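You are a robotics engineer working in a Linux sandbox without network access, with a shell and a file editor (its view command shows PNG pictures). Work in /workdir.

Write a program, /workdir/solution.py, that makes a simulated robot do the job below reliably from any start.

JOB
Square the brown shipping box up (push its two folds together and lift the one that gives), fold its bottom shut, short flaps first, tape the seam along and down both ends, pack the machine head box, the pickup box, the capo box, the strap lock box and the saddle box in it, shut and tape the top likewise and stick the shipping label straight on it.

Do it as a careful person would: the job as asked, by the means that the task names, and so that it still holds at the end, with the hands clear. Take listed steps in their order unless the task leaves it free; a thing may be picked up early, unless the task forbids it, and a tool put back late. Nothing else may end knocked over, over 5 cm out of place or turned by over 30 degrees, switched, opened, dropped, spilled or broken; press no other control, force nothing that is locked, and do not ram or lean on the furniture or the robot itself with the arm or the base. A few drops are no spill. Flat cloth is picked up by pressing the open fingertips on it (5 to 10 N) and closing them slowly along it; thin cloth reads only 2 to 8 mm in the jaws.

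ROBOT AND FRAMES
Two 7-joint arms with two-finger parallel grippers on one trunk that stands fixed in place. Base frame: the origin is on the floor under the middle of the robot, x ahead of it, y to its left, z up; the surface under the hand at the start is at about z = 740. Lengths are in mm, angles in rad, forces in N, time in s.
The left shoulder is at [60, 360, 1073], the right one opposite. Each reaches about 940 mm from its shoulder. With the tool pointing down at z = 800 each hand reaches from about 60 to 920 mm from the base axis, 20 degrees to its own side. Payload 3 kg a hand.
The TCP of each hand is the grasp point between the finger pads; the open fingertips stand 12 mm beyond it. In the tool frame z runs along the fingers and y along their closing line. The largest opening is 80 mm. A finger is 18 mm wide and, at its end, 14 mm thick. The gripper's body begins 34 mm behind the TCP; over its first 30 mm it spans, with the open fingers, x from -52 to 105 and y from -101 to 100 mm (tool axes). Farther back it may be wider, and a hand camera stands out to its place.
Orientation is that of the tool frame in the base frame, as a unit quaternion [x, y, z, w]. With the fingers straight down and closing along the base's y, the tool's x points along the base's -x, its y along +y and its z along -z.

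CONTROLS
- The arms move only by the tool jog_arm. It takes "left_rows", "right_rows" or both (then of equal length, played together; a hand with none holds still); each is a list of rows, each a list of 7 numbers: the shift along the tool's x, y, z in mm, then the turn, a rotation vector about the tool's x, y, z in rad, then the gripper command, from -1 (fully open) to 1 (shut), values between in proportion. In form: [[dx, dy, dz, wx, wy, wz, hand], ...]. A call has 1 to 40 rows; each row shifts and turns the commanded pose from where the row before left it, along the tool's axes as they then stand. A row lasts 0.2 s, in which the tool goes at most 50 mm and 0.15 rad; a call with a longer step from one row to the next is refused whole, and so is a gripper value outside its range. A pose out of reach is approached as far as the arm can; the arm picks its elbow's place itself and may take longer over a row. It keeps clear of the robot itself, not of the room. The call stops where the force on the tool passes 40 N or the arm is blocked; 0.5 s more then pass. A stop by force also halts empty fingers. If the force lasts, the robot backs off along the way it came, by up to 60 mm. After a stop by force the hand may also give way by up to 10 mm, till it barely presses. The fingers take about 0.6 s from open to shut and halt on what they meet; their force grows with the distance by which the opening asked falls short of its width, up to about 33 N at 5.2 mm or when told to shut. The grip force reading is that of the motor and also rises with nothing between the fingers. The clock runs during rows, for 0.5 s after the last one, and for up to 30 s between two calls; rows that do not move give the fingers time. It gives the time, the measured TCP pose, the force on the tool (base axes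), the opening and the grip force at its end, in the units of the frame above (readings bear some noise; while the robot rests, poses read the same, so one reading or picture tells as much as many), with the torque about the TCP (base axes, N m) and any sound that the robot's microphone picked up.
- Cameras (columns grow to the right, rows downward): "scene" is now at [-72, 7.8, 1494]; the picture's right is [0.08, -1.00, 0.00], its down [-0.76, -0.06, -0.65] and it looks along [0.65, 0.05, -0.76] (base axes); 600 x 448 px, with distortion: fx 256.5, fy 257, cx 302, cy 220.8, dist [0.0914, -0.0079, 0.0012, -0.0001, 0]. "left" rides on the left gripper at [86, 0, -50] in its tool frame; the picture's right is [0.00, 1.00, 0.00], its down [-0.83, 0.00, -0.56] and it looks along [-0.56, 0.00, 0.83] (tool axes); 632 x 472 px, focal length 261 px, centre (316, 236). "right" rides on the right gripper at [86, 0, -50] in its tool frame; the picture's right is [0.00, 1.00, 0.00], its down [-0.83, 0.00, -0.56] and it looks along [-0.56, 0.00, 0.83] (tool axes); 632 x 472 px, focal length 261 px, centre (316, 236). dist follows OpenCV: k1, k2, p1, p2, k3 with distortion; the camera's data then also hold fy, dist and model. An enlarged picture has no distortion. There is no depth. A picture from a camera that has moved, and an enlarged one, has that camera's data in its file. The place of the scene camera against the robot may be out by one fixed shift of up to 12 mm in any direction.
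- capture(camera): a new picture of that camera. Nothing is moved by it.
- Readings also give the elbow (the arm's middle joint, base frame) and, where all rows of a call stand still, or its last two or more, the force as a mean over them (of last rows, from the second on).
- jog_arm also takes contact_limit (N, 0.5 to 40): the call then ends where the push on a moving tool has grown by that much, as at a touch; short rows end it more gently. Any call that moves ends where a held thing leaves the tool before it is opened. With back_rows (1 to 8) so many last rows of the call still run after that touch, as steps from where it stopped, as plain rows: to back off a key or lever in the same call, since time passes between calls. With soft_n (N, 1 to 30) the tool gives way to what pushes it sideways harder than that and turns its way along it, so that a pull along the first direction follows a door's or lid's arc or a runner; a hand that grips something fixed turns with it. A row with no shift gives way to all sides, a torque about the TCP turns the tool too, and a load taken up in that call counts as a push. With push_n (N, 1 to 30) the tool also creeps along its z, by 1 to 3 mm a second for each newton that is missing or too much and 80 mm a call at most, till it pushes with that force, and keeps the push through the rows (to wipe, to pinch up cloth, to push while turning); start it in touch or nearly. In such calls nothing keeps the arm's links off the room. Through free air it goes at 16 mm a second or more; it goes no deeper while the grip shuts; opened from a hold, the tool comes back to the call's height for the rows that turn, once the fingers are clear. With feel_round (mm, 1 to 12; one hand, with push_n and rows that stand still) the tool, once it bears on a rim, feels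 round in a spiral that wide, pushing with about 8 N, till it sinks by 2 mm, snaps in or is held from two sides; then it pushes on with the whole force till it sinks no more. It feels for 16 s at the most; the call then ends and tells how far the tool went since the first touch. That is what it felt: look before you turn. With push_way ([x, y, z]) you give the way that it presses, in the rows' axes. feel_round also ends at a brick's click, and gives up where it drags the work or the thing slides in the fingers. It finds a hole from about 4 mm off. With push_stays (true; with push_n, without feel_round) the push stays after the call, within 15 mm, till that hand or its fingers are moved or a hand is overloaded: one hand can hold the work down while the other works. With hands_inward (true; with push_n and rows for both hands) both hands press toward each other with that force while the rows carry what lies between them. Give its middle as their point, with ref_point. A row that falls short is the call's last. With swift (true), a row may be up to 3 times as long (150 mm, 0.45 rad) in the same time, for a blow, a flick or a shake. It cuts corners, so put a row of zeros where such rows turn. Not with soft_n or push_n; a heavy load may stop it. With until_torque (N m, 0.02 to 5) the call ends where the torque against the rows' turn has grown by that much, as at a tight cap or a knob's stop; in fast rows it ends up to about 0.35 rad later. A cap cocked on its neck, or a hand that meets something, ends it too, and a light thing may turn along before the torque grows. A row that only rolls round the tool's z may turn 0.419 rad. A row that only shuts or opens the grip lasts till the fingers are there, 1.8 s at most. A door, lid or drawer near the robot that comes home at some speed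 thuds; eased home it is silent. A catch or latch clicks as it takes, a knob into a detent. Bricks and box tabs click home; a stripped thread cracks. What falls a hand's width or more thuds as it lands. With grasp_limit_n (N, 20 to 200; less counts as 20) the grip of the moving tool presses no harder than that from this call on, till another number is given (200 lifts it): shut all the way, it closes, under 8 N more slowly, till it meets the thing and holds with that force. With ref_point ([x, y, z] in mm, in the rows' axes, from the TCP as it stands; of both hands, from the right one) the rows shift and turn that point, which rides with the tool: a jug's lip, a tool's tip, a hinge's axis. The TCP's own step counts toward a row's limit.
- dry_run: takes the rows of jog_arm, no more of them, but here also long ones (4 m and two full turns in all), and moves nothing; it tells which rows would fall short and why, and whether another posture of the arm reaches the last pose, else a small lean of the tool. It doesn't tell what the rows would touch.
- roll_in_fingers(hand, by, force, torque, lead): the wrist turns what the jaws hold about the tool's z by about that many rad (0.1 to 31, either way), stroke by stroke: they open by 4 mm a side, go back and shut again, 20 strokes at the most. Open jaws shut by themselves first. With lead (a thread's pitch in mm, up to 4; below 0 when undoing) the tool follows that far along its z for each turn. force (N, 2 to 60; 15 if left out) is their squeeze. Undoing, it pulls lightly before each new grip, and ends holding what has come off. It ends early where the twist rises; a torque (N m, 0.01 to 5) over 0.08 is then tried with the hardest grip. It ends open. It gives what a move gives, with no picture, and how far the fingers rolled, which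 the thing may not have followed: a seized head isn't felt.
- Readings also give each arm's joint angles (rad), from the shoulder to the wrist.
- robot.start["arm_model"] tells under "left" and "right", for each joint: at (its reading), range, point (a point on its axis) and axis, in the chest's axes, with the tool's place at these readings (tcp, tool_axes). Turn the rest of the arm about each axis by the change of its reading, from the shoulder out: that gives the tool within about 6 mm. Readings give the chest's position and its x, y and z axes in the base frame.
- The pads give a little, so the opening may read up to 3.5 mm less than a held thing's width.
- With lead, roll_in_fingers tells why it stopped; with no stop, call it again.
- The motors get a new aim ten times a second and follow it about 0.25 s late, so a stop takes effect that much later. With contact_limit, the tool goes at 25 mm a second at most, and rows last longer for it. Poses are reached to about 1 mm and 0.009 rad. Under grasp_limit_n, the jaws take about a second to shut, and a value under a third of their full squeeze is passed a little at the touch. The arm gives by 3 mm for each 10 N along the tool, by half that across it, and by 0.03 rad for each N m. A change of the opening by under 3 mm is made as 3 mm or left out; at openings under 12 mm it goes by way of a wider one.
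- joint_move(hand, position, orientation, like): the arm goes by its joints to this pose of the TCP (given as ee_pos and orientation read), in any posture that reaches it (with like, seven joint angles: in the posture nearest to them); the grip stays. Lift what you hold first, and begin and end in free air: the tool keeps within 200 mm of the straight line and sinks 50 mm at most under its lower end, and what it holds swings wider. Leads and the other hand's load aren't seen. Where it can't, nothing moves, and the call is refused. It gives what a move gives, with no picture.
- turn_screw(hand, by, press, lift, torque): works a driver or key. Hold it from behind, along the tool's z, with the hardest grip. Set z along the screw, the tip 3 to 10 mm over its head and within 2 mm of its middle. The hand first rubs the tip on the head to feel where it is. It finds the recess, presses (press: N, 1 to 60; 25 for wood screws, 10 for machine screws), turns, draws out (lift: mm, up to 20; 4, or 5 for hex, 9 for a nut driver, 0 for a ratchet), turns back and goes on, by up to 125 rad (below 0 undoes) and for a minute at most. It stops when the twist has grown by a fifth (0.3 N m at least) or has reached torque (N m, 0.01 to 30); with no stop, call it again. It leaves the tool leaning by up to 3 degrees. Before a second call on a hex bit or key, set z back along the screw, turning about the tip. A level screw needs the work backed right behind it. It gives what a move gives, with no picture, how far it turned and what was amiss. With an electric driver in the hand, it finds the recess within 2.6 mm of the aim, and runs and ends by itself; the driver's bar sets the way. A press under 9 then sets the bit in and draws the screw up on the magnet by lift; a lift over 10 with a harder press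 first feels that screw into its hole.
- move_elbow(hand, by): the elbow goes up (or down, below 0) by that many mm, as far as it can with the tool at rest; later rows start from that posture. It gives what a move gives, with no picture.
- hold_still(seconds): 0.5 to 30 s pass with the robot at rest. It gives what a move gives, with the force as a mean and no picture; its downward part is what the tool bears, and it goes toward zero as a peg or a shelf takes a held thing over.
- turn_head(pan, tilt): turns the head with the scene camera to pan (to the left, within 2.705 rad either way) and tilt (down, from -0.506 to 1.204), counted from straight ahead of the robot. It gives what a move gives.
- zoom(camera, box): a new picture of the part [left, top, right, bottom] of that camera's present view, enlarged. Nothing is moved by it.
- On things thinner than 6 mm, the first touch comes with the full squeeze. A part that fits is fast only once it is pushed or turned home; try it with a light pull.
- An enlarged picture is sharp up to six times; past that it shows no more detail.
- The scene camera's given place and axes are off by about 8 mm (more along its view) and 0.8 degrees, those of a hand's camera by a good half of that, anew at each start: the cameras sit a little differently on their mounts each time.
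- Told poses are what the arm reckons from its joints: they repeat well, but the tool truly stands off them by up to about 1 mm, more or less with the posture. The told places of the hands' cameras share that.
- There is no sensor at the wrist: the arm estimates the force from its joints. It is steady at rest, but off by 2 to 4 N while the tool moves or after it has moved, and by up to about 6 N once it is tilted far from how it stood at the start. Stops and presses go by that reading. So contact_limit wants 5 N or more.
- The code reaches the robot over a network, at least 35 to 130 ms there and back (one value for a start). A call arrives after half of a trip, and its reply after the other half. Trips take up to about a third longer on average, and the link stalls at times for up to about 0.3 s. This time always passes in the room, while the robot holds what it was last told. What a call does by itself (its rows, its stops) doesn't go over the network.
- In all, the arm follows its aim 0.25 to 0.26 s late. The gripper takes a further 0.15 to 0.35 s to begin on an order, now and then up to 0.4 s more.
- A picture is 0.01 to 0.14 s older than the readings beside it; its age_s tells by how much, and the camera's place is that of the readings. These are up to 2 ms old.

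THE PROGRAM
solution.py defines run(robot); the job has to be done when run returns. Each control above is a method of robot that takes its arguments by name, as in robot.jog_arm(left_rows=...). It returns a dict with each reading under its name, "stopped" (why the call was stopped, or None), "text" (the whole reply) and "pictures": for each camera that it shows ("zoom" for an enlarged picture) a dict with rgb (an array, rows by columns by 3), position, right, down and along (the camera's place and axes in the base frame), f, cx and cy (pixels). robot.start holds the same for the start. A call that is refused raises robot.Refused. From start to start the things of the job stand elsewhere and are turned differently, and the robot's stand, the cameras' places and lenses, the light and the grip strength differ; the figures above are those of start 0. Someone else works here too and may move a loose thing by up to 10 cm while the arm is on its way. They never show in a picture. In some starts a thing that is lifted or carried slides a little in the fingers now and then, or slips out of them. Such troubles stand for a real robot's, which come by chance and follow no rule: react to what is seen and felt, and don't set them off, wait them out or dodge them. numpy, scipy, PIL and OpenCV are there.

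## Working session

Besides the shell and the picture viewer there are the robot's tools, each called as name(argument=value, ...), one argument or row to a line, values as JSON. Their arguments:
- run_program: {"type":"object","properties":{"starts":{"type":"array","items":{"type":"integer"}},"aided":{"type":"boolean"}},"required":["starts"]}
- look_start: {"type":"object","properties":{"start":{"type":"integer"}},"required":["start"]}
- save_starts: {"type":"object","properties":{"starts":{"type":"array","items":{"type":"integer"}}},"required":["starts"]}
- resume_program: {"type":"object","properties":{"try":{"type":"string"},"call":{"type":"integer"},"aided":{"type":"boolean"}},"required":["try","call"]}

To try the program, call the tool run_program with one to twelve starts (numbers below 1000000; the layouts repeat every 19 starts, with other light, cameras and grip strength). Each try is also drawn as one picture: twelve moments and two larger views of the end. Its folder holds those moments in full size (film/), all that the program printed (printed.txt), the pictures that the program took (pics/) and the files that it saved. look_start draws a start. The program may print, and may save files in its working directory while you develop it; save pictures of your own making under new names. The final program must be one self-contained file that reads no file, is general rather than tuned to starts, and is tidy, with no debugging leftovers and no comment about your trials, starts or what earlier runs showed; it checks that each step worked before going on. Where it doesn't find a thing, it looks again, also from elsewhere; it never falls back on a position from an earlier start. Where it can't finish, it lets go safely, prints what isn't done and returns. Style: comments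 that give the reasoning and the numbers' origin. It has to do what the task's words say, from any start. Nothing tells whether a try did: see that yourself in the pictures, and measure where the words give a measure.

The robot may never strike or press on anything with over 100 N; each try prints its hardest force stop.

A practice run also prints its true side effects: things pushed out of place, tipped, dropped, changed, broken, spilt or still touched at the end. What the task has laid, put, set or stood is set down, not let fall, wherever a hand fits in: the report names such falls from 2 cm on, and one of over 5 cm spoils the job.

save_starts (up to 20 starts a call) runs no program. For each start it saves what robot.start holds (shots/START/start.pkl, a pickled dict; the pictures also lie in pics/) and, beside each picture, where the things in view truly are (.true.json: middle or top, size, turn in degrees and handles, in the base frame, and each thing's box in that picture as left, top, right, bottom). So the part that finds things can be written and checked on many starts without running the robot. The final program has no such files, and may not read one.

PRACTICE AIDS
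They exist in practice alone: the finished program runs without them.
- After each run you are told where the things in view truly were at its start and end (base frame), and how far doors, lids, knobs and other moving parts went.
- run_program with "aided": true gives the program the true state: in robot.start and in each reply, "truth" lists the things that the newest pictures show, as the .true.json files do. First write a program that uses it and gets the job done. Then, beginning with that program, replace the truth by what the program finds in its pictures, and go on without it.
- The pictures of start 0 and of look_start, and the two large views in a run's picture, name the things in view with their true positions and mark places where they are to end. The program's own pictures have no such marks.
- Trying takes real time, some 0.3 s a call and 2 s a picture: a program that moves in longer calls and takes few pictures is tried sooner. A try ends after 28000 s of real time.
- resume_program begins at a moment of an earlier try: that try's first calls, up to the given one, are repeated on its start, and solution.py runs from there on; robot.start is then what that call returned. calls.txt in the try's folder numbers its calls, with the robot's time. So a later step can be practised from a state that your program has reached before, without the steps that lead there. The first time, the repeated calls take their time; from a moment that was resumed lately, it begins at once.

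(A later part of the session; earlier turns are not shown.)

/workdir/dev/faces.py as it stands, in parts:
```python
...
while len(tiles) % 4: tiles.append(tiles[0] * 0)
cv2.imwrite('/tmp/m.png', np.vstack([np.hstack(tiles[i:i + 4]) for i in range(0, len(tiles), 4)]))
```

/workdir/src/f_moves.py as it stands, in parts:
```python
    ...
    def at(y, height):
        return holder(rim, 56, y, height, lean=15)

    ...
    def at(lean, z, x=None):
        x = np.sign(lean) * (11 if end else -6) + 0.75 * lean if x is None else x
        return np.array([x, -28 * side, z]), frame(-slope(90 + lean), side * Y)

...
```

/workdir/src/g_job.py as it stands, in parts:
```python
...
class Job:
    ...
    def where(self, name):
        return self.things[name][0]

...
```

run_program(
  starts=[33,34,35,36,37,38,39],
  aided=true,
)

```text
start 33: the program ran to its end; ended at 43 s after 31 calls; force stops 0; side effects: none; picture: runs/078_start33/film.png
truly, at the start (base frame, mm): brown shipping box middle [535.0, 171.0, 742.0], turned -90.0 degrees; machine head box middle [510.0, 380.0, 759.0], turned -86.0 degrees; brown shipping box inside top [490.0, 171.0, 829.0], turned -90.0 degrees; pickup box middle [425.0, 375.0, 758.0], turned -89.0 degrees; capo box middle [780.0, 333.0, 754.0], turned -160.0 degrees; strap lock box middle [599.0, 457.0, 755.0], turned -52.0 degrees; saddle box middle [812.0, 98.0, 752.0], turned 102.0 degrees; shipping label middle [680.0, -380.0, 815.0], turned -90.0 degrees; brown shipping box back top flap middle [629.0, -1.0, 752.0], turned to 0.0 degrees (shut 90.0, open 0.0); brown shipping box back wall middle [535.0, -1.0, 752.0], turned to 178.0 degrees (shut 90.0, open 0.0); brown shipping box back bottom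 flap middle [441.0, -1.0, 752.0], turned to 0.0 degrees (shut 90.0, open 0.0); brown shipping box front top flap middle [629.0, 171.0, 742.0], turned to 0.0 degrees (shut 90.0, open 0.0); brown shipping box left top flap middle [625.0, 200.0, 749.0], turned to 0.0 degrees (shut 90.0, open 0.0); red tape gun middle [549.0, -216.0, 769.0], turned 2.0 degrees; brown shipping box left wall middle [535.0, 200.0, 749.0], turned to 2.0 degrees (shut 90.0, open 0.0); brown shipping box front bottom flap middle [441.0, 171.0, 742.0], turned to 0.0 degrees (shut 90.0, open 0.0)
truly, at the end (base frame, mm): machine head box middle [510.0, 380.0, 759.0], turned -86.0 degrees; brown shipping box inside top [490.0, 171.0, 829.0], turned -90.0 degrees; pickup box middle [425.0, 375.0, 758.0], turned -89.0 degrees; capo box middle [780.0, 333.0, 754.0], turned -160.0 degrees; strap lock box middle [599.0, 457.0, 755.0], turned -52.0 degrees; saddle box middle [812.0, 98.0, 752.0], turned 102.0 degrees; shipping label middle [680.0, -380.0, 815.0], turned -90.0 degrees
truly, parts that move: brown shipping box back top flap turns from 90 (shut) to 0 (open) degrees: 0 at the start, 0 to 0 on the way, 0 at the end; brown shipping box back wall turns from 90 (shut) to 0 (open) degrees: 178 at the start, 178 to 178 on the way, 178 at the end; brown shipping box back bottom flap turns from 90 (shut) to 0 (open) degrees: 0 at the start, 0 to 0 on the way, 0 at the end; brown shipping box front top flap turns from 90 (shut) to 0 (open) degrees: 0 at the start, 0 to 0 on the way, 0 at the end; brown shipping box left top flap turns from 90 (shut) to 0 (open) degrees: 0 at the start, 0 to 0 on the way, 0 at the end; brown shipping box left wall turns from 90 (shut) to 0 (open) degrees: 2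 at the start, 2 to 2 on the way, 2 at the end; brown shipping box front bottom flap turns from 90 (shut) to 0 (open) degrees: 0 at the start, 0 to 0 on the way, 0 at the end; brown shipping box left bottom flap turns from 90 (shut) to 0 (open) degrees: 0 at the start, 0 to 0 on the way, 0 at the end

start 34: the program ran to its end; ended at 37 s after 28 calls; force stops 0; side effects: none; picture: runs/078_start34/film.png
truly, at the start (base frame, mm): brown shipping box middle [466.0, 166.0, 742.0], turned -93.0 degrees; machine head box middle [476.0, 438.0, 759.0], turned -77.0 degrees; brown shipping box inside top [421.0, 168.0, 829.0], turned -93.0 degrees; pickup box middle [371.0, 366.0, 758.0], turned -82.0 degrees; capo box middle [643.0, 395.0, 754.0], turned 56.0 degrees; strap lock box middle [677.0, 274.0, 755.0], turned -104.0 degrees; saddle box middle [728.0, 151.0, 752.0], turned -87.0 degrees; shipping label middle [764.0, -323.0, 815.0], turned -73.0 degrees; brown shipping box back wall middle [458.0, -6.0, 752.0], turned to 178.0 degrees (shut 90.0, open 0.0); brown shipping box back top flap middle [552.0, -11.0, 752.0], turned to 0.0 degrees (shut 90.0, open 0.0); red tape gun middle [531.0, -198.0, 769.0], turned 11.0 degrees; brown shipping box back bottom flap middle [363.0, -2.0, 752.0], turned to 0.0 degrees (shut 90.0, open 0.0); brown shipping box left bottom flap middle [377.0, 199.0, 749.0], turned to 0.0 degrees (shut 90.0, open 0.0); brown shipping box left wall middle [467.0, 195.0, 749.0], turned to 2.0 degrees (shut 90.0, open 0.0); brown shipping box front bottom flap middle [372.0, 170.0, 742.0], turned to 0.0 degrees (shut 90.0, open 0.0); brown shipping box left top flap middle [558.0, 190.0, 749.0], turned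 to 0.0 degrees (shut 90.0, open 0.0)
truly, at the end (base frame, mm): machine head box middle [476.0, 438.0, 759.0], turned -77.0 degrees; brown shipping box inside top [421.0, 168.0, 829.0], turned -93.0 degrees; pickup box middle [371.0, 366.0, 758.0], turned -82.0 degrees; capo box middle [643.0, 395.0, 754.0], turned 56.0 degrees; strap lock box middle [677.0, 274.0, 755.0], turned -104.0 degrees; saddle box middle [728.0, 151.0, 752.0], turned -87.0 degrees; shipping label middle [764.0, -323.0, 815.0], turned -73.0 degrees
truly, parts that move: brown shipping box back wall turns from 90 (shut) to 0 (open) degrees: 178 at the start, 178 to 178 on the way, 178 at the end; brown shipping box back top flap turns from 90 (shut) to 0 (open) degrees: 0 at the start, 0 to 0 on the way, 0 at the end; brown shipping box back bottom flap turns from 90 (shut) to 0 (open) degrees: 0 at the start, 0 to 0 on the way, 0 at the end; brown shipping box left bottom flap turns from 90 (shut) to 0 (open) degrees: 0 at the start, 0 to 0 on the way, 0 at the end; brown shipping box left wall turns from 90 (shut) to 0 (open) degrees: 2 at the start, 2 to 2 on the way, 2 at the end; brown shipping box front bottom flap turns from 90 (shut) to 0 (open) degrees: 0 at the start, 0 to 0 on the way, 0 at the end; brown shipping box left top flap turns from 90 (shut) to 0 (open) degrees: 0 at the start, 0 to 0 on the way, 0 at the end; brown shipping box front top flap turns from 90 (shut) to 0 (open) degrees: 0 at the start, 0 to 0 on the way, 0 at the end

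start 35: the program ran to its end; ended at 39 s after 27 calls; force stops 0; side effects: none; picture: runs/078_start35/film.png
truly, at the start (base frame, mm): brown shipping box middle [596.0, 218.0, 742.0], turned -63.0 degrees; machine head box middle [630.0, 425.0, 759.0], turned -127.0 degrees; brown shipping box inside top [557.0, 198.0, 829.0], turned -63.0 degrees; pickup box middle [520.0, 476.0, 758.0], turned 89.0 degrees; capo box middle [787.0, 535.0, 754.0], turned 16.0 degrees; strap lock box middle [733.0, 437.0, 755.0], turned 74.0 degrees; saddle box middle [832.0, 310.0, 752.0], turned 115.0 degrees; shipping label middle [894.0, -311.0, 815.0], turned -117.0 degrees; brown shipping box back bottom flap middle [589.0, 22.0, 752.0], turned to 0.0 degrees (shut 90.0, open 0.0); brown shipping box back wall middle [674.0, 64.0, 752.0], turned to 178.0 degrees (shut 90.0, open 0.0); brown shipping box front bottom flap middle [512.0, 175.0, 742.0], turned to 0.0 degrees (shut 90.0, open 0.0); red tape gun middle [647.0, -200.0, 769.0], turned -18.0 degrees; brown shipping box left bottom flap middle [503.0, 203.0, 749.0], turned to 0.0 degrees (shut 90.0, open 0.0); brown shipping box back top flap middle [758.0, 107.0, 752.0], turned to 0.0 degrees (shut 90.0, open 0.0); brown shipping box left wall middle [583.0, 244.0, 749.0], turned to 2.0 degrees (shut 90.0, open 0.0); brown shipping box left top flap middle [664.0, 284.0, 749.0], turned to 0.0 degrees (shut 90.0, open 0.0)
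truly, at the end (base frame, mm): machine head box middle [630.0, 425.0, 759.0], turned -127.0 degrees; brown shipping box inside top [557.0, 198.0, 829.0], turned -63.0 degrees; pickup box middle [520.0, 476.0, 758.0], turned 89.0 degrees; capo box middle [787.0, 535.0, 754.0], turned 16.0 degrees; strap lock box middle [733.0, 437.0, 755.0], turned 74.0 degrees; saddle box middle [832.0, 310.0, 752.0], turned 115.0 degrees; shipping label middle [894.0, -311.0, 815.0], turned -117.0 degrees
truly, parts that move: brown shipping box back bottom flap turns from 90 (shut) to 0 (open) degrees: 0 at the start, 0 to 0 on the way, 0 at the end; brown shipping box back wall turns from 90 (shut) to 0 (open) degrees: 178 at the start, 178 to 178 on the way, 178 at the end; brown shipping box front bottom flap turns from 90 (shut) to 0 (open) degrees: 0 at the start, 0 to 0 on the way, 0 at the end; brown shipping box left bottom flap turns from 90 (shut) to 0 (open) degrees: 0 at the start, 0 to 0 on the way, 0 at the end; brown shipping box back top flap turns from 90 (shut) to 0 (open) degrees: 0 at the start, 0 to 0 on the way, 0 at the end; brown shipping box left wall turns from 90 (shut) to 0 (open) degrees: 2 at the start, 2 to 2 on the way, 2 at the end; brown shipping box left top flap turns from 90 (shut) to 0 (open) degrees: 0 at the start, 0 to 0 on the way, 0 at the end; brown shipping box front top flap turns from 90 (shut) to 0 (open) degrees: 0 at the start, 0 to 0 on the way, 0 at the end

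start 36: the program ran to its end; ended at 40 s after 27 calls; force stops 0; side effects: none; picture: runs/078_start36/film.png
truly, at the start (base frame, mm): brown shipping box middle [435.0, 171.0, 742.0], turned -90.0 degrees; machine head box middle [517.0, 427.0, 759.0], turned 6.0 degrees; brown shipping box inside top [390.0, 171.0, 829.0], turned -90.0 degrees; pickup box middle [394.0, 384.0, 758.0], turned 89.0 degrees; capo box middle [661.0, 376.0, 754.0], turned -173.0 degrees; strap lock box middle [610.0, 221.0, 755.0], turned 105.0 degrees; saddle box middle [696.0, 219.0, 752.0], turned -55.0 degrees; shipping label middle [580.0, -380.0, 815.0], turned -90.0 degrees; brown shipping box back top flap middle [529.0, -1.0, 752.0], turned to 0.0 degrees (shut 90.0, open 0.0); brown shipping box back wall middle [435.0, -1.0, 752.0], turned to 178.0 degrees (shut 90.0, open 0.0); brown shipping box front top flap middle [529.0, 171.0, 742.0], turned to 0.0 degrees (shut 90.0, open 0.0); brown shipping box left top flap middle [525.0, 200.0, 749.0], turned to 0.0 degrees (shut 90.0, open 0.0); brown shipping box left wall middle [435.0, 200.0, 749.0], turned to 2.0 degrees (shut 90.0, open 0.0); brown shipping box back bottom flap middle [341.0, -1.0, 752.0], turned to 0.0 degrees (shut 90.0, open 0.0); red tape gun middle [449.0, -216.0, 769.0], turned 2.0 degrees; shipping box leaflet middle [869.0, 130.0, 873.0], turned -90.0 degrees
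truly, at the end (base frame, mm): machine head box middle [517.0, 427.0, 759.0], turned 6.0 degrees; brown shipping box inside top [390.0, 171.0, 829.0], turned -90.0 degrees; pickup box middle [394.0, 384.0, 758.0], turned 89.0 degrees; capo box middle [661.0, 376.0, 754.0], turned -173.0 degrees; strap lock box middle [610.0, 221.0, 755.0], turned 105.0 degrees; saddle box middle [696.0, 219.0, 752.0], turned -55.0 degrees; shipping label middle [580.0, -380.0, 815.0], turned -90.0 degrees
truly, parts that move: brown shipping box back top flap turns from 90 (shut) to 0 (open) degrees: 0 at the start, 0 to 0 on the way, 0 at the end; brown shipping box back wall turns from 90 (shut) to 0 (open) degrees: 178 at the start, 178 to 178 on the way, 178 at the end; brown shipping box front top flap turns from 90 (shut) to 0 (open) degrees: 0 at the start, 0 to 0 on the way, 0 at the end; brown shipping box left top flap turns from 90 (shut) to 0 (open) degrees: 0 at the start, 0 to 0 on the way, 0 at the end; brown shipping box left wall turns from 90 (shut) to 0 (open) degrees: 2 at the start, 2 to 2 on the way, 2 at the end; brown shipping box back bottom flap turns from 90 (shut) to 0 (open) degrees: 0 at the start, 0 to 0 on the way, 0 at the end; brown shipping box left bottom flap turns from 90 (shut) to 0 (open) degrees: 0 at the start, 0 to 0 on the way, 0 at the end; brown shipping box front bottom flap turns from 90 (shut) to 0 (open) degrees: 0 at the start, 0 to 0 on the way, 0 at the end

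start 37: the program ran to its end; ended at 40 s after 29 calls; force stops 0; side effects: none; picture: runs/078_start37/film.png
truly, at the start (base frame, mm): brown shipping box middle [600.0, 176.0, 742.0], turned -78.0 degrees; machine head box middle [630.0, 375.0, 759.0], turned -90.0 degrees; brown shipping box inside top [557.0, 166.0, 829.0], turned -78.0 degrees; pickup box middle [488.0, 454.0, 758.0], turned -96.0 degrees; capo box middle [729.0, 457.0, 754.0], turned 81.0 degrees; strap lock box middle [829.0, 322.0, 755.0], turned 126.0 degrees; saddle box middle [867.0, 140.0, 752.0], turned 34.0 degrees; shipping label middle [901.0, -388.0, 815.0], turned -92.0 degrees; brown shipping box back bottom flap middle [545.0, -12.0, 752.0], turned to 0.0 degrees (shut 90.0, open 0.0); brown shipping box right bottom flap middle [554.0, -40.0, 745.0], turned to -0.0 degrees (shut 90.0, open 0.0); brown shipping box left bottom flap middle [506.0, 185.0, 749.0], turned to 0.0 degrees (shut 90.0, open 0.0); brown shipping box back wall middle [637.0, 8.0, 752.0], turned to 178.0 degrees (shut 90.0, open 0.0); brown shipping box front bottom flap middle [508.0, 156.0, 742.0], turned to 0.0 degrees (shut 90.0, open 0.0); brown shipping box left wall middle [594.0, 204.0, 749.0], turned to 2.0 degrees (shut 90.0, open 0.0); red tape gun middle [672.0, -199.0, 769.0], turned 17.0 degrees; brown shipping box back top flap middle [729.0, 28.0, 752.0], turned to 0.0 degrees (shut 90.0, open 0.0)
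truly, at the end (base frame, mm): machine head box middle [630.0, 375.0, 759.0], turned -90.0 degrees; brown shipping box inside top [557.0, 166.0, 829.0], turned -78.0 degrees; pickup box middle [488.0, 454.0, 758.0], turned -96.0 degrees; capo box middle [729.0, 457.0, 754.0], turned 81.0 degrees; strap lock box middle [829.0, 322.0, 755.0], turned 126.0 degrees; saddle box middle [867.0, 140.0, 752.0], turned 34.0 degrees; shipping label middle [901.0, -388.0, 815.0], turned -92.0 degrees
truly, parts that move: brown shipping box back bottom flap turns from 90 (shut) to 0 (open) degrees: 0 at the start, 0 to 0 on the way, 0 at the end; brown shipping box right bottom flap turns from 90 (shut) to 0 (open) degrees: -0 at the start, -0 to -0 on the way, -0 at the end; brown shipping box left bottom flap turns from 90 (shut) to 0 (open) degrees: 0 at the start, 0 to 0 on the way, 0 at the end; brown shipping box back wall turns from 90 (shut) to 0 (open) degrees: 178 at the start, 178 to 178 on the way, 178 at the end; brown shipping box front bottom flap turns from 90 (shut) to 0 (open) degrees: 0 at the start, 0 to 0 on the way, 0 at the end; brown shipping box left wall turns from 90 (shut) to 0 (open) degrees: 2 at the start, 2 to 2 on the way, 2 at the end; brown shipping box back top flap turns from 90 (shut) to 0 (open) degrees: 0 at the start, 0 to 0 on the way, 0 at the end; brown shipping box left top flap turns from 90 (shut) to 0 (open) degrees: 0 at the start, 0 to 0 on the way, 0 at the end

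start 38: the program ran to its end; ended at 42 s after 29 calls; force stops 0; side effects: none; picture: runs/078_start38/film.png
truly, at the start (base frame, mm): brown shipping box middle [506.0, 141.0, 742.0], turned -83.0 degrees; machine head box middle [596.0, 389.0, 759.0], turned 7.0 degrees; brown shipping box inside top [462.0, 136.0, 829.0], turned -83.0 degrees; pickup box middle [367.0, 341.0, 758.0], turned -40.0 degrees; capo box middle [478.0, 414.0, 754.0], turned -96.0 degrees; strap lock box middle [774.0, 234.0, 755.0], turned -43.0 degrees; saddle box middle [742.0, 114.0, 752.0], turned -127.0 degrees; shipping label middle [761.0, -362.0, 815.0], turned -118.0 degrees; brown shipping box back bottom flap middle [434.0, -41.0, 752.0], turned to 0.0 degrees (shut 90.0, open 0.0); brown shipping box back wall middle [527.0, -29.0, 752.0], turned to 178.0 degrees (shut 90.0, open 0.0); brown shipping box front bottom flap middle [413.0, 130.0, 742.0], turned to 0.0 degrees (shut 90.0, open 0.0); brown shipping box left bottom flap middle [413.0, 159.0, 749.0], turned to 0.0 degrees (shut 90.0, open 0.0); brown shipping box left wall middle [503.0, 170.0, 749.0], turned to 2.0 degrees (shut 90.0, open 0.0); brown shipping box back top flap middle [621.0, -18.0, 752.0], turned to 0.0 degrees (shut 90.0, open 0.0); red tape gun middle [565.0, -212.0, 769.0], turned -1.0 degrees; brown shipping box left top flap middle [592.0, 181.0, 749.0], turned to 0.0 degrees (shut 90.0, open 0.0)
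truly, at the end (base frame, mm): machine head box middle [596.0, 389.0, 759.0], turned 7.0 degrees; brown shipping box inside top [462.0, 136.0, 829.0], turned -83.0 degrees; pickup box middle [367.0, 341.0, 758.0], turned -40.0 degrees; capo box middle [478.0, 414.0, 754.0], turned -96.0 degrees; strap lock box middle [774.0, 234.0, 755.0], turned -43.0 degrees; saddle box middle [742.0, 114.0, 752.0], turned -127.0 degrees; shipping label middle [761.0, -362.0, 815.0], turned -118.0 degrees
truly, parts that move: brown shipping box back bottom flap turns from 90 (shut) to 0 (open) degrees: 0 at the start, 0 to 0 on the way, 0 at the end; brown shipping box back wall turns from 90 (shut) to 0 (open) degrees: 178 at the start, 178 to 178 on the way, 178 at the end; brown shipping box front bottom flap turns from 90 (shut) to 0 (open) degrees: 0 at the start, 0 to 0 on the way, 0 at the end; brown shipping box left bottom flap turns from 90 (shut) to 0 (open) degrees: 0 at the start, 0 to 0 on the way, 0 at the end; brown shipping box left wall turns from 90 (shut) to 0 (open) degrees: 2 at the start, 2 to 2 on the way, 2 at the end; brown shipping box back top flap turns from 90 (shut) to 0 (open) degrees: 0 at the start, 0 to 0 on the way, 0 at the end; brown shipping box left top flap turns from 90 (shut) to 0 (open) degrees: 0 at the start, 0 to 0 on the way, 0 at the end; brown shipping box front top flap turns from 90 (shut) to 0 (open) degrees: 0 at the start, 0 to 0 on the way, 0 at the end

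start 39: the program ran to its end; ended at 40 s after 28 calls; force stops 0; side effects: none; picture: runs/078_start39/film.png
truly, at the start (base frame, mm): brown shipping box middle [463.0, 150.0, 742.0], turned -107.0 degrees; machine head box middle [660.0, 321.0, 759.0], turned 85.0 degrees; brown shipping box inside top [421.0, 163.0, 829.0], turned -107.0 degrees; pickup box middle [325.0, 374.0, 758.0], turned -93.0 degrees; capo box middle [446.0, 464.0, 754.0], turned 168.0 degrees; strap lock box middle [560.0, 340.0, 755.0], turned 90.0 degrees; saddle box middle [460.0, 362.0, 752.0], turned 95.0 degrees; shipping label middle [696.0, -353.0, 815.0], turned -79.0 degrees; brown shipping box back top flap middle [505.0, -41.0, 752.0], turned to 0.0 degrees (shut 90.0, open 0.0); brown shipping box front top flap middle [554.0, 123.0, 742.0], turned to 0.0 degrees (shut 90.0, open 0.0); brown shipping box left top flap middle [558.0, 152.0, 749.0], turned to 0.0 degrees (shut 90.0, open 0.0); brown shipping box back wall middle [414.0, -14.0, 752.0], turned to 178.0 degrees (shut 90.0, open 0.0); brown shipping box left wall middle [472.0, 178.0, 749.0], turned to 2.0 degrees (shut 90.0, open 0.0); red tape gun middle [444.0, -215.0, 769.0], turned -5.0 degrees; brown shipping box back bottom flap middle [324.0, 13.0, 752.0], turned to 0.0 degrees (shut 90.0, open 0.0); brown shipping box front bottom flap middle [373.0, 177.0, 742.0], turned to 0.0 degrees (shut 90.0, open 0.0)
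truly, at the end (base frame, mm): machine head box middle [660.0, 321.0, 759.0], turned 85.0 degrees; brown shipping box inside top [421.0, 163.0, 829.0], turned -107.0 degrees; pickup box middle [325.0, 374.0, 758.0], turned -93.0 degrees; capo box middle [446.0, 464.0, 754.0], turned 168.0 degrees; strap lock box middle [560.0, 340.0, 755.0], turned 90.0 degrees; saddle box middle [460.0, 362.0, 752.0], turned 95.0 degrees; shipping label middle [696.0, -353.0, 815.0], turned -79.0 degrees
truly, parts that move: brown shipping box back top flap turns from 90 (shut) to 0 (open) degrees: 0 at the start, 0 to 0 on the way, 0 at the end; brown shipping box front top flap turns from 90 (shut) to 0 (open) degrees: 0 at the start, 0 to 0 on the way, 0 at the end; brown shipping box left top flap turns from 90 (shut) to 0 (open) degrees: 0 at the start, 0 to 0 on the way, 0 at the end; brown shipping box back wall turns from 90 (shut) to 0 (open) degrees: 178 at the start, 178 to 178 on the way, 178 at the end; brown shipping box left wall turns from 90 (shut) to 0 (open) degrees: 2 at the start, 2 to 2 on the way, 2 at the end; brown shipping box back bottom flap turns from 90 (shut) to 0 (open) degrees: 0 at the start, 0 to 0 on the way, 0 at the end; brown shipping box front bottom flap turns from 90 (shut) to 0 (open) degrees: 0 at the start, 0 to 0 on the way, 0 at the end; brown shipping box left bottom flap turns from 90 (shut) to 0 (open) degrees: 0 at the start, 0 to 0 on the way, 0 at the end
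```

```bash
cd /workdir && cat > dev/data.py <<'EOF'
"""survey dataset: SURVEYS[start] = run folder; load(start) -> list of (name, reply); truth(start)"""
import glob, pickle, cv2, numpy as np, re
SURVEYS = {int(re.search(r'start(\d+)', d).group(1)): d for d in sorted(glob.glob('/workdir/runs/07[678]_start*'))}
def unpack(r):
    if isinstance(r, str): return r
    return dict(r, pictures={c: dict(p, rgb=cv2.imdecode(np.frombuffer(p['rgb'], np.uint8), 1)) for c, p in r.get('pictures', {}).items()})
def load(start, pics=True):
    out = []
    with open(SURVEYS[start] + '/log.pkl', 'rb') as f:
        while True:
            try: n, name, r = pickle.load(f)
            except EOFError: return out
            if not isinstance(r, str): out.append((name, unpack(r) if pics else r))
def truth(start):
    T = {}
    for name, r in load(start, False):
        for t in r.get('truth', []): T.setdefault(t['name'], t)
    return T
EOF
cat > /tmp/a.py <<'EOF'
import sys; sys.path.insert(0, 'dev')
from data import *
import json
allT = {}
for s in sorted(SURVEYS):
    T = truth(s); allT.setdefault(s % 19, {}).update(T)
    print(s, s % 19, [(k, T[k]['centre'], T[k]['yaw']) for k in ('red tape gun', 'shipping box leaflet') if k in T], [k for k in T if not k.startswith(('brown', 'red tape', 'shipping')) and not k.endswith(' box')])
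json.dump(allT, open('dev/layout_truth.json', 'w'))
L = load(21)
print([(n, list(r['pictures'])) for n, r in L if r['pictures']])
print({k: v for k, v in L[3][1]['pictures'].get('zoom', L[3][1]['pictures'].get('scene', {})).items() if k != 'rgb'})
EOF
python3 /tmp/a.py
```

```text
19 0 [('red tape gun', [565.0, -212.0, 769.0], -1.0)] ['label feeder']
20 1 [('red tape gun', [444.0, -215.0, 769.0], -5.0), ('shipping box leaflet', [865.0, 185.0, 873.0], -107.0)] ['label feeder']
21 2 [('red tape gun', [512.0, -154.0, 769.0], -5.0)] ['label feeder']
22 3 [('red tape gun', [549.0, -216.0, 769.0], 2.0)] ['label feeder']
23 4 [('red tape gun', [549.0, -216.0, 769.0], 2.0)] ['label feeder']
24 5 [('red tape gun', [602.0, -175.0, 769.0], -2.0)] ['label feeder']
25 6 [('red tape gun', [549.0, -216.0, 769.0], 2.0), ('shipping box leaflet', [969.0, 130.0, 873.0], -90.0)] ['label feeder']
26 7 [('red tape gun', [548.0, -216.0, 769.0], 2.0)] ['label feeder']
27 8 [('red tape gun', [449.0, -216.0, 769.0], 2.0), ('shipping box leaflet', [869.0, 130.0, 873.0], -90.0)] ['label feeder']
28 9 [('red tape gun', [441.0, -238.0, 769.0], 17.0), ('shipping box leaflet', [899.0, 205.0, 873.0], -85.0)] ['label feeder']
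29 10 [('red tape gun', [548.0, -216.0, 769.0], 2.0)] ['label feeder']
30 11 [('red tape gun', [516.0, -208.0, 769.0], 5.0), ('shipping box leaflet', [868.0, 75.0, 873.0], -97.0)] ['label feeder']
31 12 [('red tape gun', [428.0, -192.0, 769.0], -3.0)] ['label feeder']
32 13 [('red tape gun', [565.0, -198.0, 769.0], 4.0)] ['label feeder']
33 14 [('red tape gun', [549.0, -216.0, 769.0], 2.0)] ['label feeder']
34 15 [('red tape gun', [531.0, -198.0, 769.0], 11.0)] []
35 16 [('red tape gun', [647.0, -200.0, 769.0], -18.0)] []
36 17 [('red tape gun', [449.0, -216.0, 769.0], 2.0), ('shipping box leaflet', [869.0, 130.0, 873.0], -90.0)] ['label feeder']
37 18 [('red tape gun', [672.0, -199.0, 769.0], 17.0)] ['label feeder']
38 0 [('red tape gun', [565.0, -212.0, 769.0], -1.0)] ['label feeder']
39 1 [('red tape gun', [444.0, -215.0, 769.0], -5.0)] ['label feeder']
[('capture', ['scene']), ('zoom', ['zoom']), ('zoom', ['zoom']), ('zoom', ['zoom']), ('zoom', ['zoom']), ('capture', ['left']), ('capture', ['left']), ('capture', ['left']), ('capture', ['right']), ('capture', ['right']), ('capture', ['right'])]
{'position': array([ -73.8,   25. , 1496.2]), 'right': array([ 0.2673, -0.9636,  0.    ]), 'down': array([-0.7162, -0.1986, -0.669 ]), 'along': array([ 0.6447,  0.1788, -0.7432]), 'f': 249.6, 'cx': 302.0, 'cy': 220.8, 'fy': 250.1, 'dist': array([ 0.0914, -0.0079,  0.0012, -0.0001,  0.    ]), 'model': 'radial', 'age_s': 0.054}
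```

```bash
cd /workdir && cat > /tmp/a.py <<'EOF'
import sys; sys.path.insert(0, 'dev')
from data import *
tiles = []
for s in (21, 24, 26, 28, 30, 31, 32, 35, 37):
    L = load(s); P = [p for n, r in L for p in r['pictures'].values()]
    t = P[2]['rgb'][:, :, ::-1].copy(); cv2.putText(t, str(s), (5, 20), 0, 0.7, (0, 0, 255), 2); tiles.append(t)
cv2.imwrite('/tmp/m.png', np.vstack([np.hstack(tiles[i:i + 3]) for i in (0, 3, 6)]))
print({k: v for k, v in P[2].items() if k != 'rgb'})
print({k: v for k, v in P[1].items() if k != 'rgb'})
print({k: v for k, v in P[0].items() if k != 'rgb'})
print({k: v for k, v in P[5].items() if k != 'rgb'})
EOF
python3 /tmp/a.py
```

```text
{'position': array([ -66.9,   12.2, 1502.3]), 'right': array([ 0.1253, -0.9921,  0.    ]), 'down': array([-0.6932, -0.0875, -0.7154]), 'along': array([ 0.7097,  0.0897, -0.6987]), 'f': 422.2, 'cx': 280.9, 'cy': 179.1, 'age_s': 0.097}
{'position': array([ -67. ,   12.2, 1502.3]), 'right': array([ 0.1253, -0.9921,  0.    ]), 'down': array([-0.6932, -0.0875, -0.7154]), 'along': array([ 0.7098,  0.0896, -0.6987]), 'f': 309.4, 'cx': 301.6, 'cy': 220.9, 'age_s': 0.107}
{'position': array([ -66.9,   12.5, 1502.3]), 'right': array([ 1.252e-01, -9.921e-01,  1.000e-04]), 'down': array([-0.6933, -0.0876, -0.7154]), 'along': array([ 0.7097,  0.0895, -0.6988]), 'f': 296.1, 'cx': 302.0, 'cy': 220.8, 'fy': 296.7, 'dist': array([ 0.0914, -0.0079,  0.0012, -0.0001,  0.    ]), 'model': 'radial', 'age_s': 0.084}
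{'position': array([ 618.9,  253. , 1083.5]), 'right': array([ 1.    , -0.0043,  0.0036]), 'down': array([-0.0054, -0.9044,  0.4265]), 'along': array([ 0.0014, -0.4265, -0.9044]), 'f': 260.9, 'cx': 316.0, 'cy': 236.0, 'age_s': 0.101}
```

View /tmp/m.png

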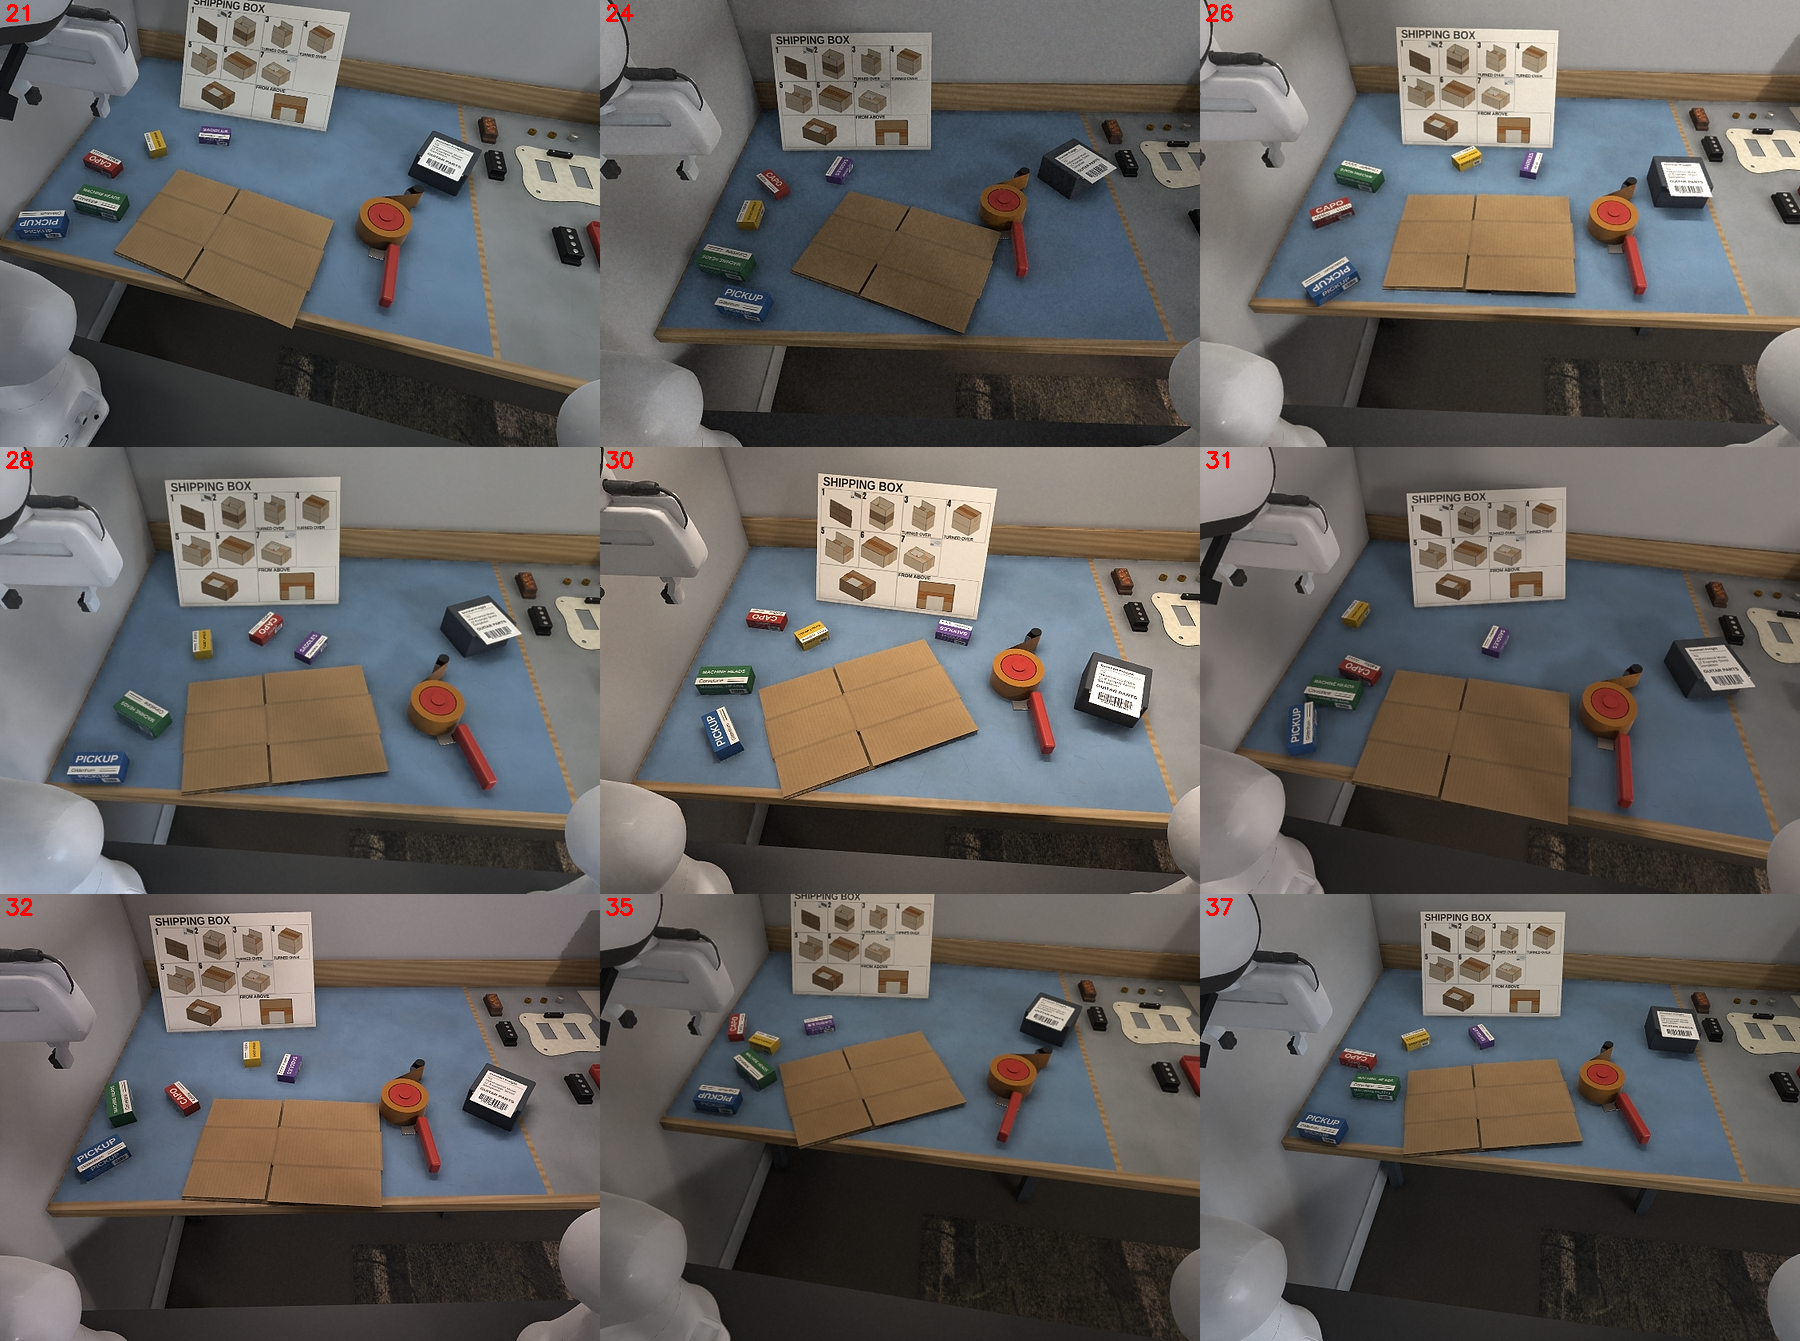

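```bash
cd /workdir && cat > /tmp/a.py <<'EOF'
import sys; sys.path.insert(0, 'dev')
from data import *
def chroma(rgb):
    l = np.log(cv2.GaussianBlur(rgb.astype(np.float32), (0, 0), 1.0) + 8)
    return np.dstack([l[..., 0] - l[..., 2], l[..., 1] - (l[..., 0] + l[..., 2]) / 2, l.mean(-1)])
S = 170
def plot(items):
    acc = np.zeros((400, 800, 3)); cnt = np.zeros((400, 800))
    for c, rgb in items:
        g = np.hypot(*np.gradient(c[..., 2])) + np.hypot(*np.gradient(c[..., 0])) < 0.035
        x = np.clip(((c[..., 0] + 1.5) * S).astype(int), 0, 799)[g]; y = np.clip(((1.1 - c[..., 1]) * S).astype(int), 0, 399)[g]
        np.add.at(acc, (y, x), rgb[g][:, ::-1]); np.add.at(cnt, (y, x), 1)
    im = np.where(cnt[..., None] > 3, acc / np.maximum(cnt, 1)[..., None], 255).astype(np.uint8)
    for u in np.arange(-1.5, 3.1, 0.5): cv2.putText(im, '%.1f' % u, (int((u + 1.5) * S) - 8, 395), 0, 0.4, (0, 0, 0)); cv2.line(im, (int((u + 1.5) * S), 0), (int((u + 1.5) * S), 380), (200, 200, 200))
    for v in np.arange(-1, 1.1, 0.5): cv2.putText(im, '%.1f' % v, (2, int((1.1 - v) * S)), 0, 0.4, (0, 0, 0)); cv2.line(im, (0, int((1.1 - v) * S)), (800, int((1.1 - v) * S)), (200, 200, 200))
    return im
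A = [[], []]
for s in sorted(SURVEYS):
    L = load(s); P = [p for n, r in L for p in r['pictures'].values()]; line = []
    for k, p in enumerate(P):
        if k in (0, 1): continue
        c = chroma(p['rgb']); u = c[..., 0]
        mat = np.median(c[u < np.percentile(u, 25)], axis=0); line.append('%.2f,%.2f,%.1f' % tuple(mat))
        if k in (2,): A[0].append((c - mat, p['rgb']))
        if k >= 5: A[1].append((c - mat, p['rgb']))
    if s % 3 == 0: print(s, ' '.join(line))
cv2.imwrite('/tmp/m.png', np.vstack([plot(a) for a in A]))
EOF
python3 /tmp/a.py
```

```text
21 -0.38,0.02,4.8 -0.38,0.03,4.8 -0.39,0.03,4.9 -0.30,0.02,4.8 -0.31,0.02,4.7 -0.31,0.02,4.7 -0.36,0.03,4.9 -0.37,0.03,4.6 -0.36,0.03,4.6
24 -0.36,0.01,4.4 -0.38,0.02,4.5 -0.38,0.02,4.5 -0.47,0.03,4.5 -0.48,0.03,4.5 -0.47,0.03,4.5 -0.38,0.01,4.5 -0.39,0.01,4.5 -0.38,0.01,4.5
27 -0.23,0.03,4.9 -0.23,0.03,4.9 -0.23,0.03,5.0 -0.26,0.03,5.0 -0.28,0.03,4.9 -0.26,0.03,5.0 -0.26,0.02,5.1 -0.27,0.02,4.9 -0.26,0.02,5.0
30 -0.22,0.01,5.0 -0.23,0.01,4.9 -0.23,0.02,5.1 -0.19,0.01,4.9 -0.20,0.01,4.7 -0.19,0.01,4.9 -0.20,0.02,4.9 -0.22,0.02,4.8 -0.20,0.02,4.8
33 -0.35,0.01,4.7 -0.37,0.02,4.7 -0.38,0.01,4.7 -0.36,0.03,4.8 -0.37,0.03,4.8 -0.36,0.03,4.7 -0.37,0.01,5.0 -0.38,0.01,4.9 -0.38,0.01,5.0
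36 -0.43,-0.00,4.8 -0.43,-0.00,4.8 -0.43,0.00,4.9 -0.42,0.00,4.8 -0.43,0.00,4.8 -0.42,0.01,4.9 -0.46,0.00,4.9 -0.47,0.00,4.7 -0.46,0.00,4.8
39 -0.39,0.00,4.4 -0.41,0.01,4.5 -0.40,0.00,4.6 -0.38,0.01,4.6 -0.38,0.00,4.6 -0.38,0.00,4.7 -0.34,-0.01,4.6 -0.34,-0.01,4.5 -0.34,-0.00,4.5
```

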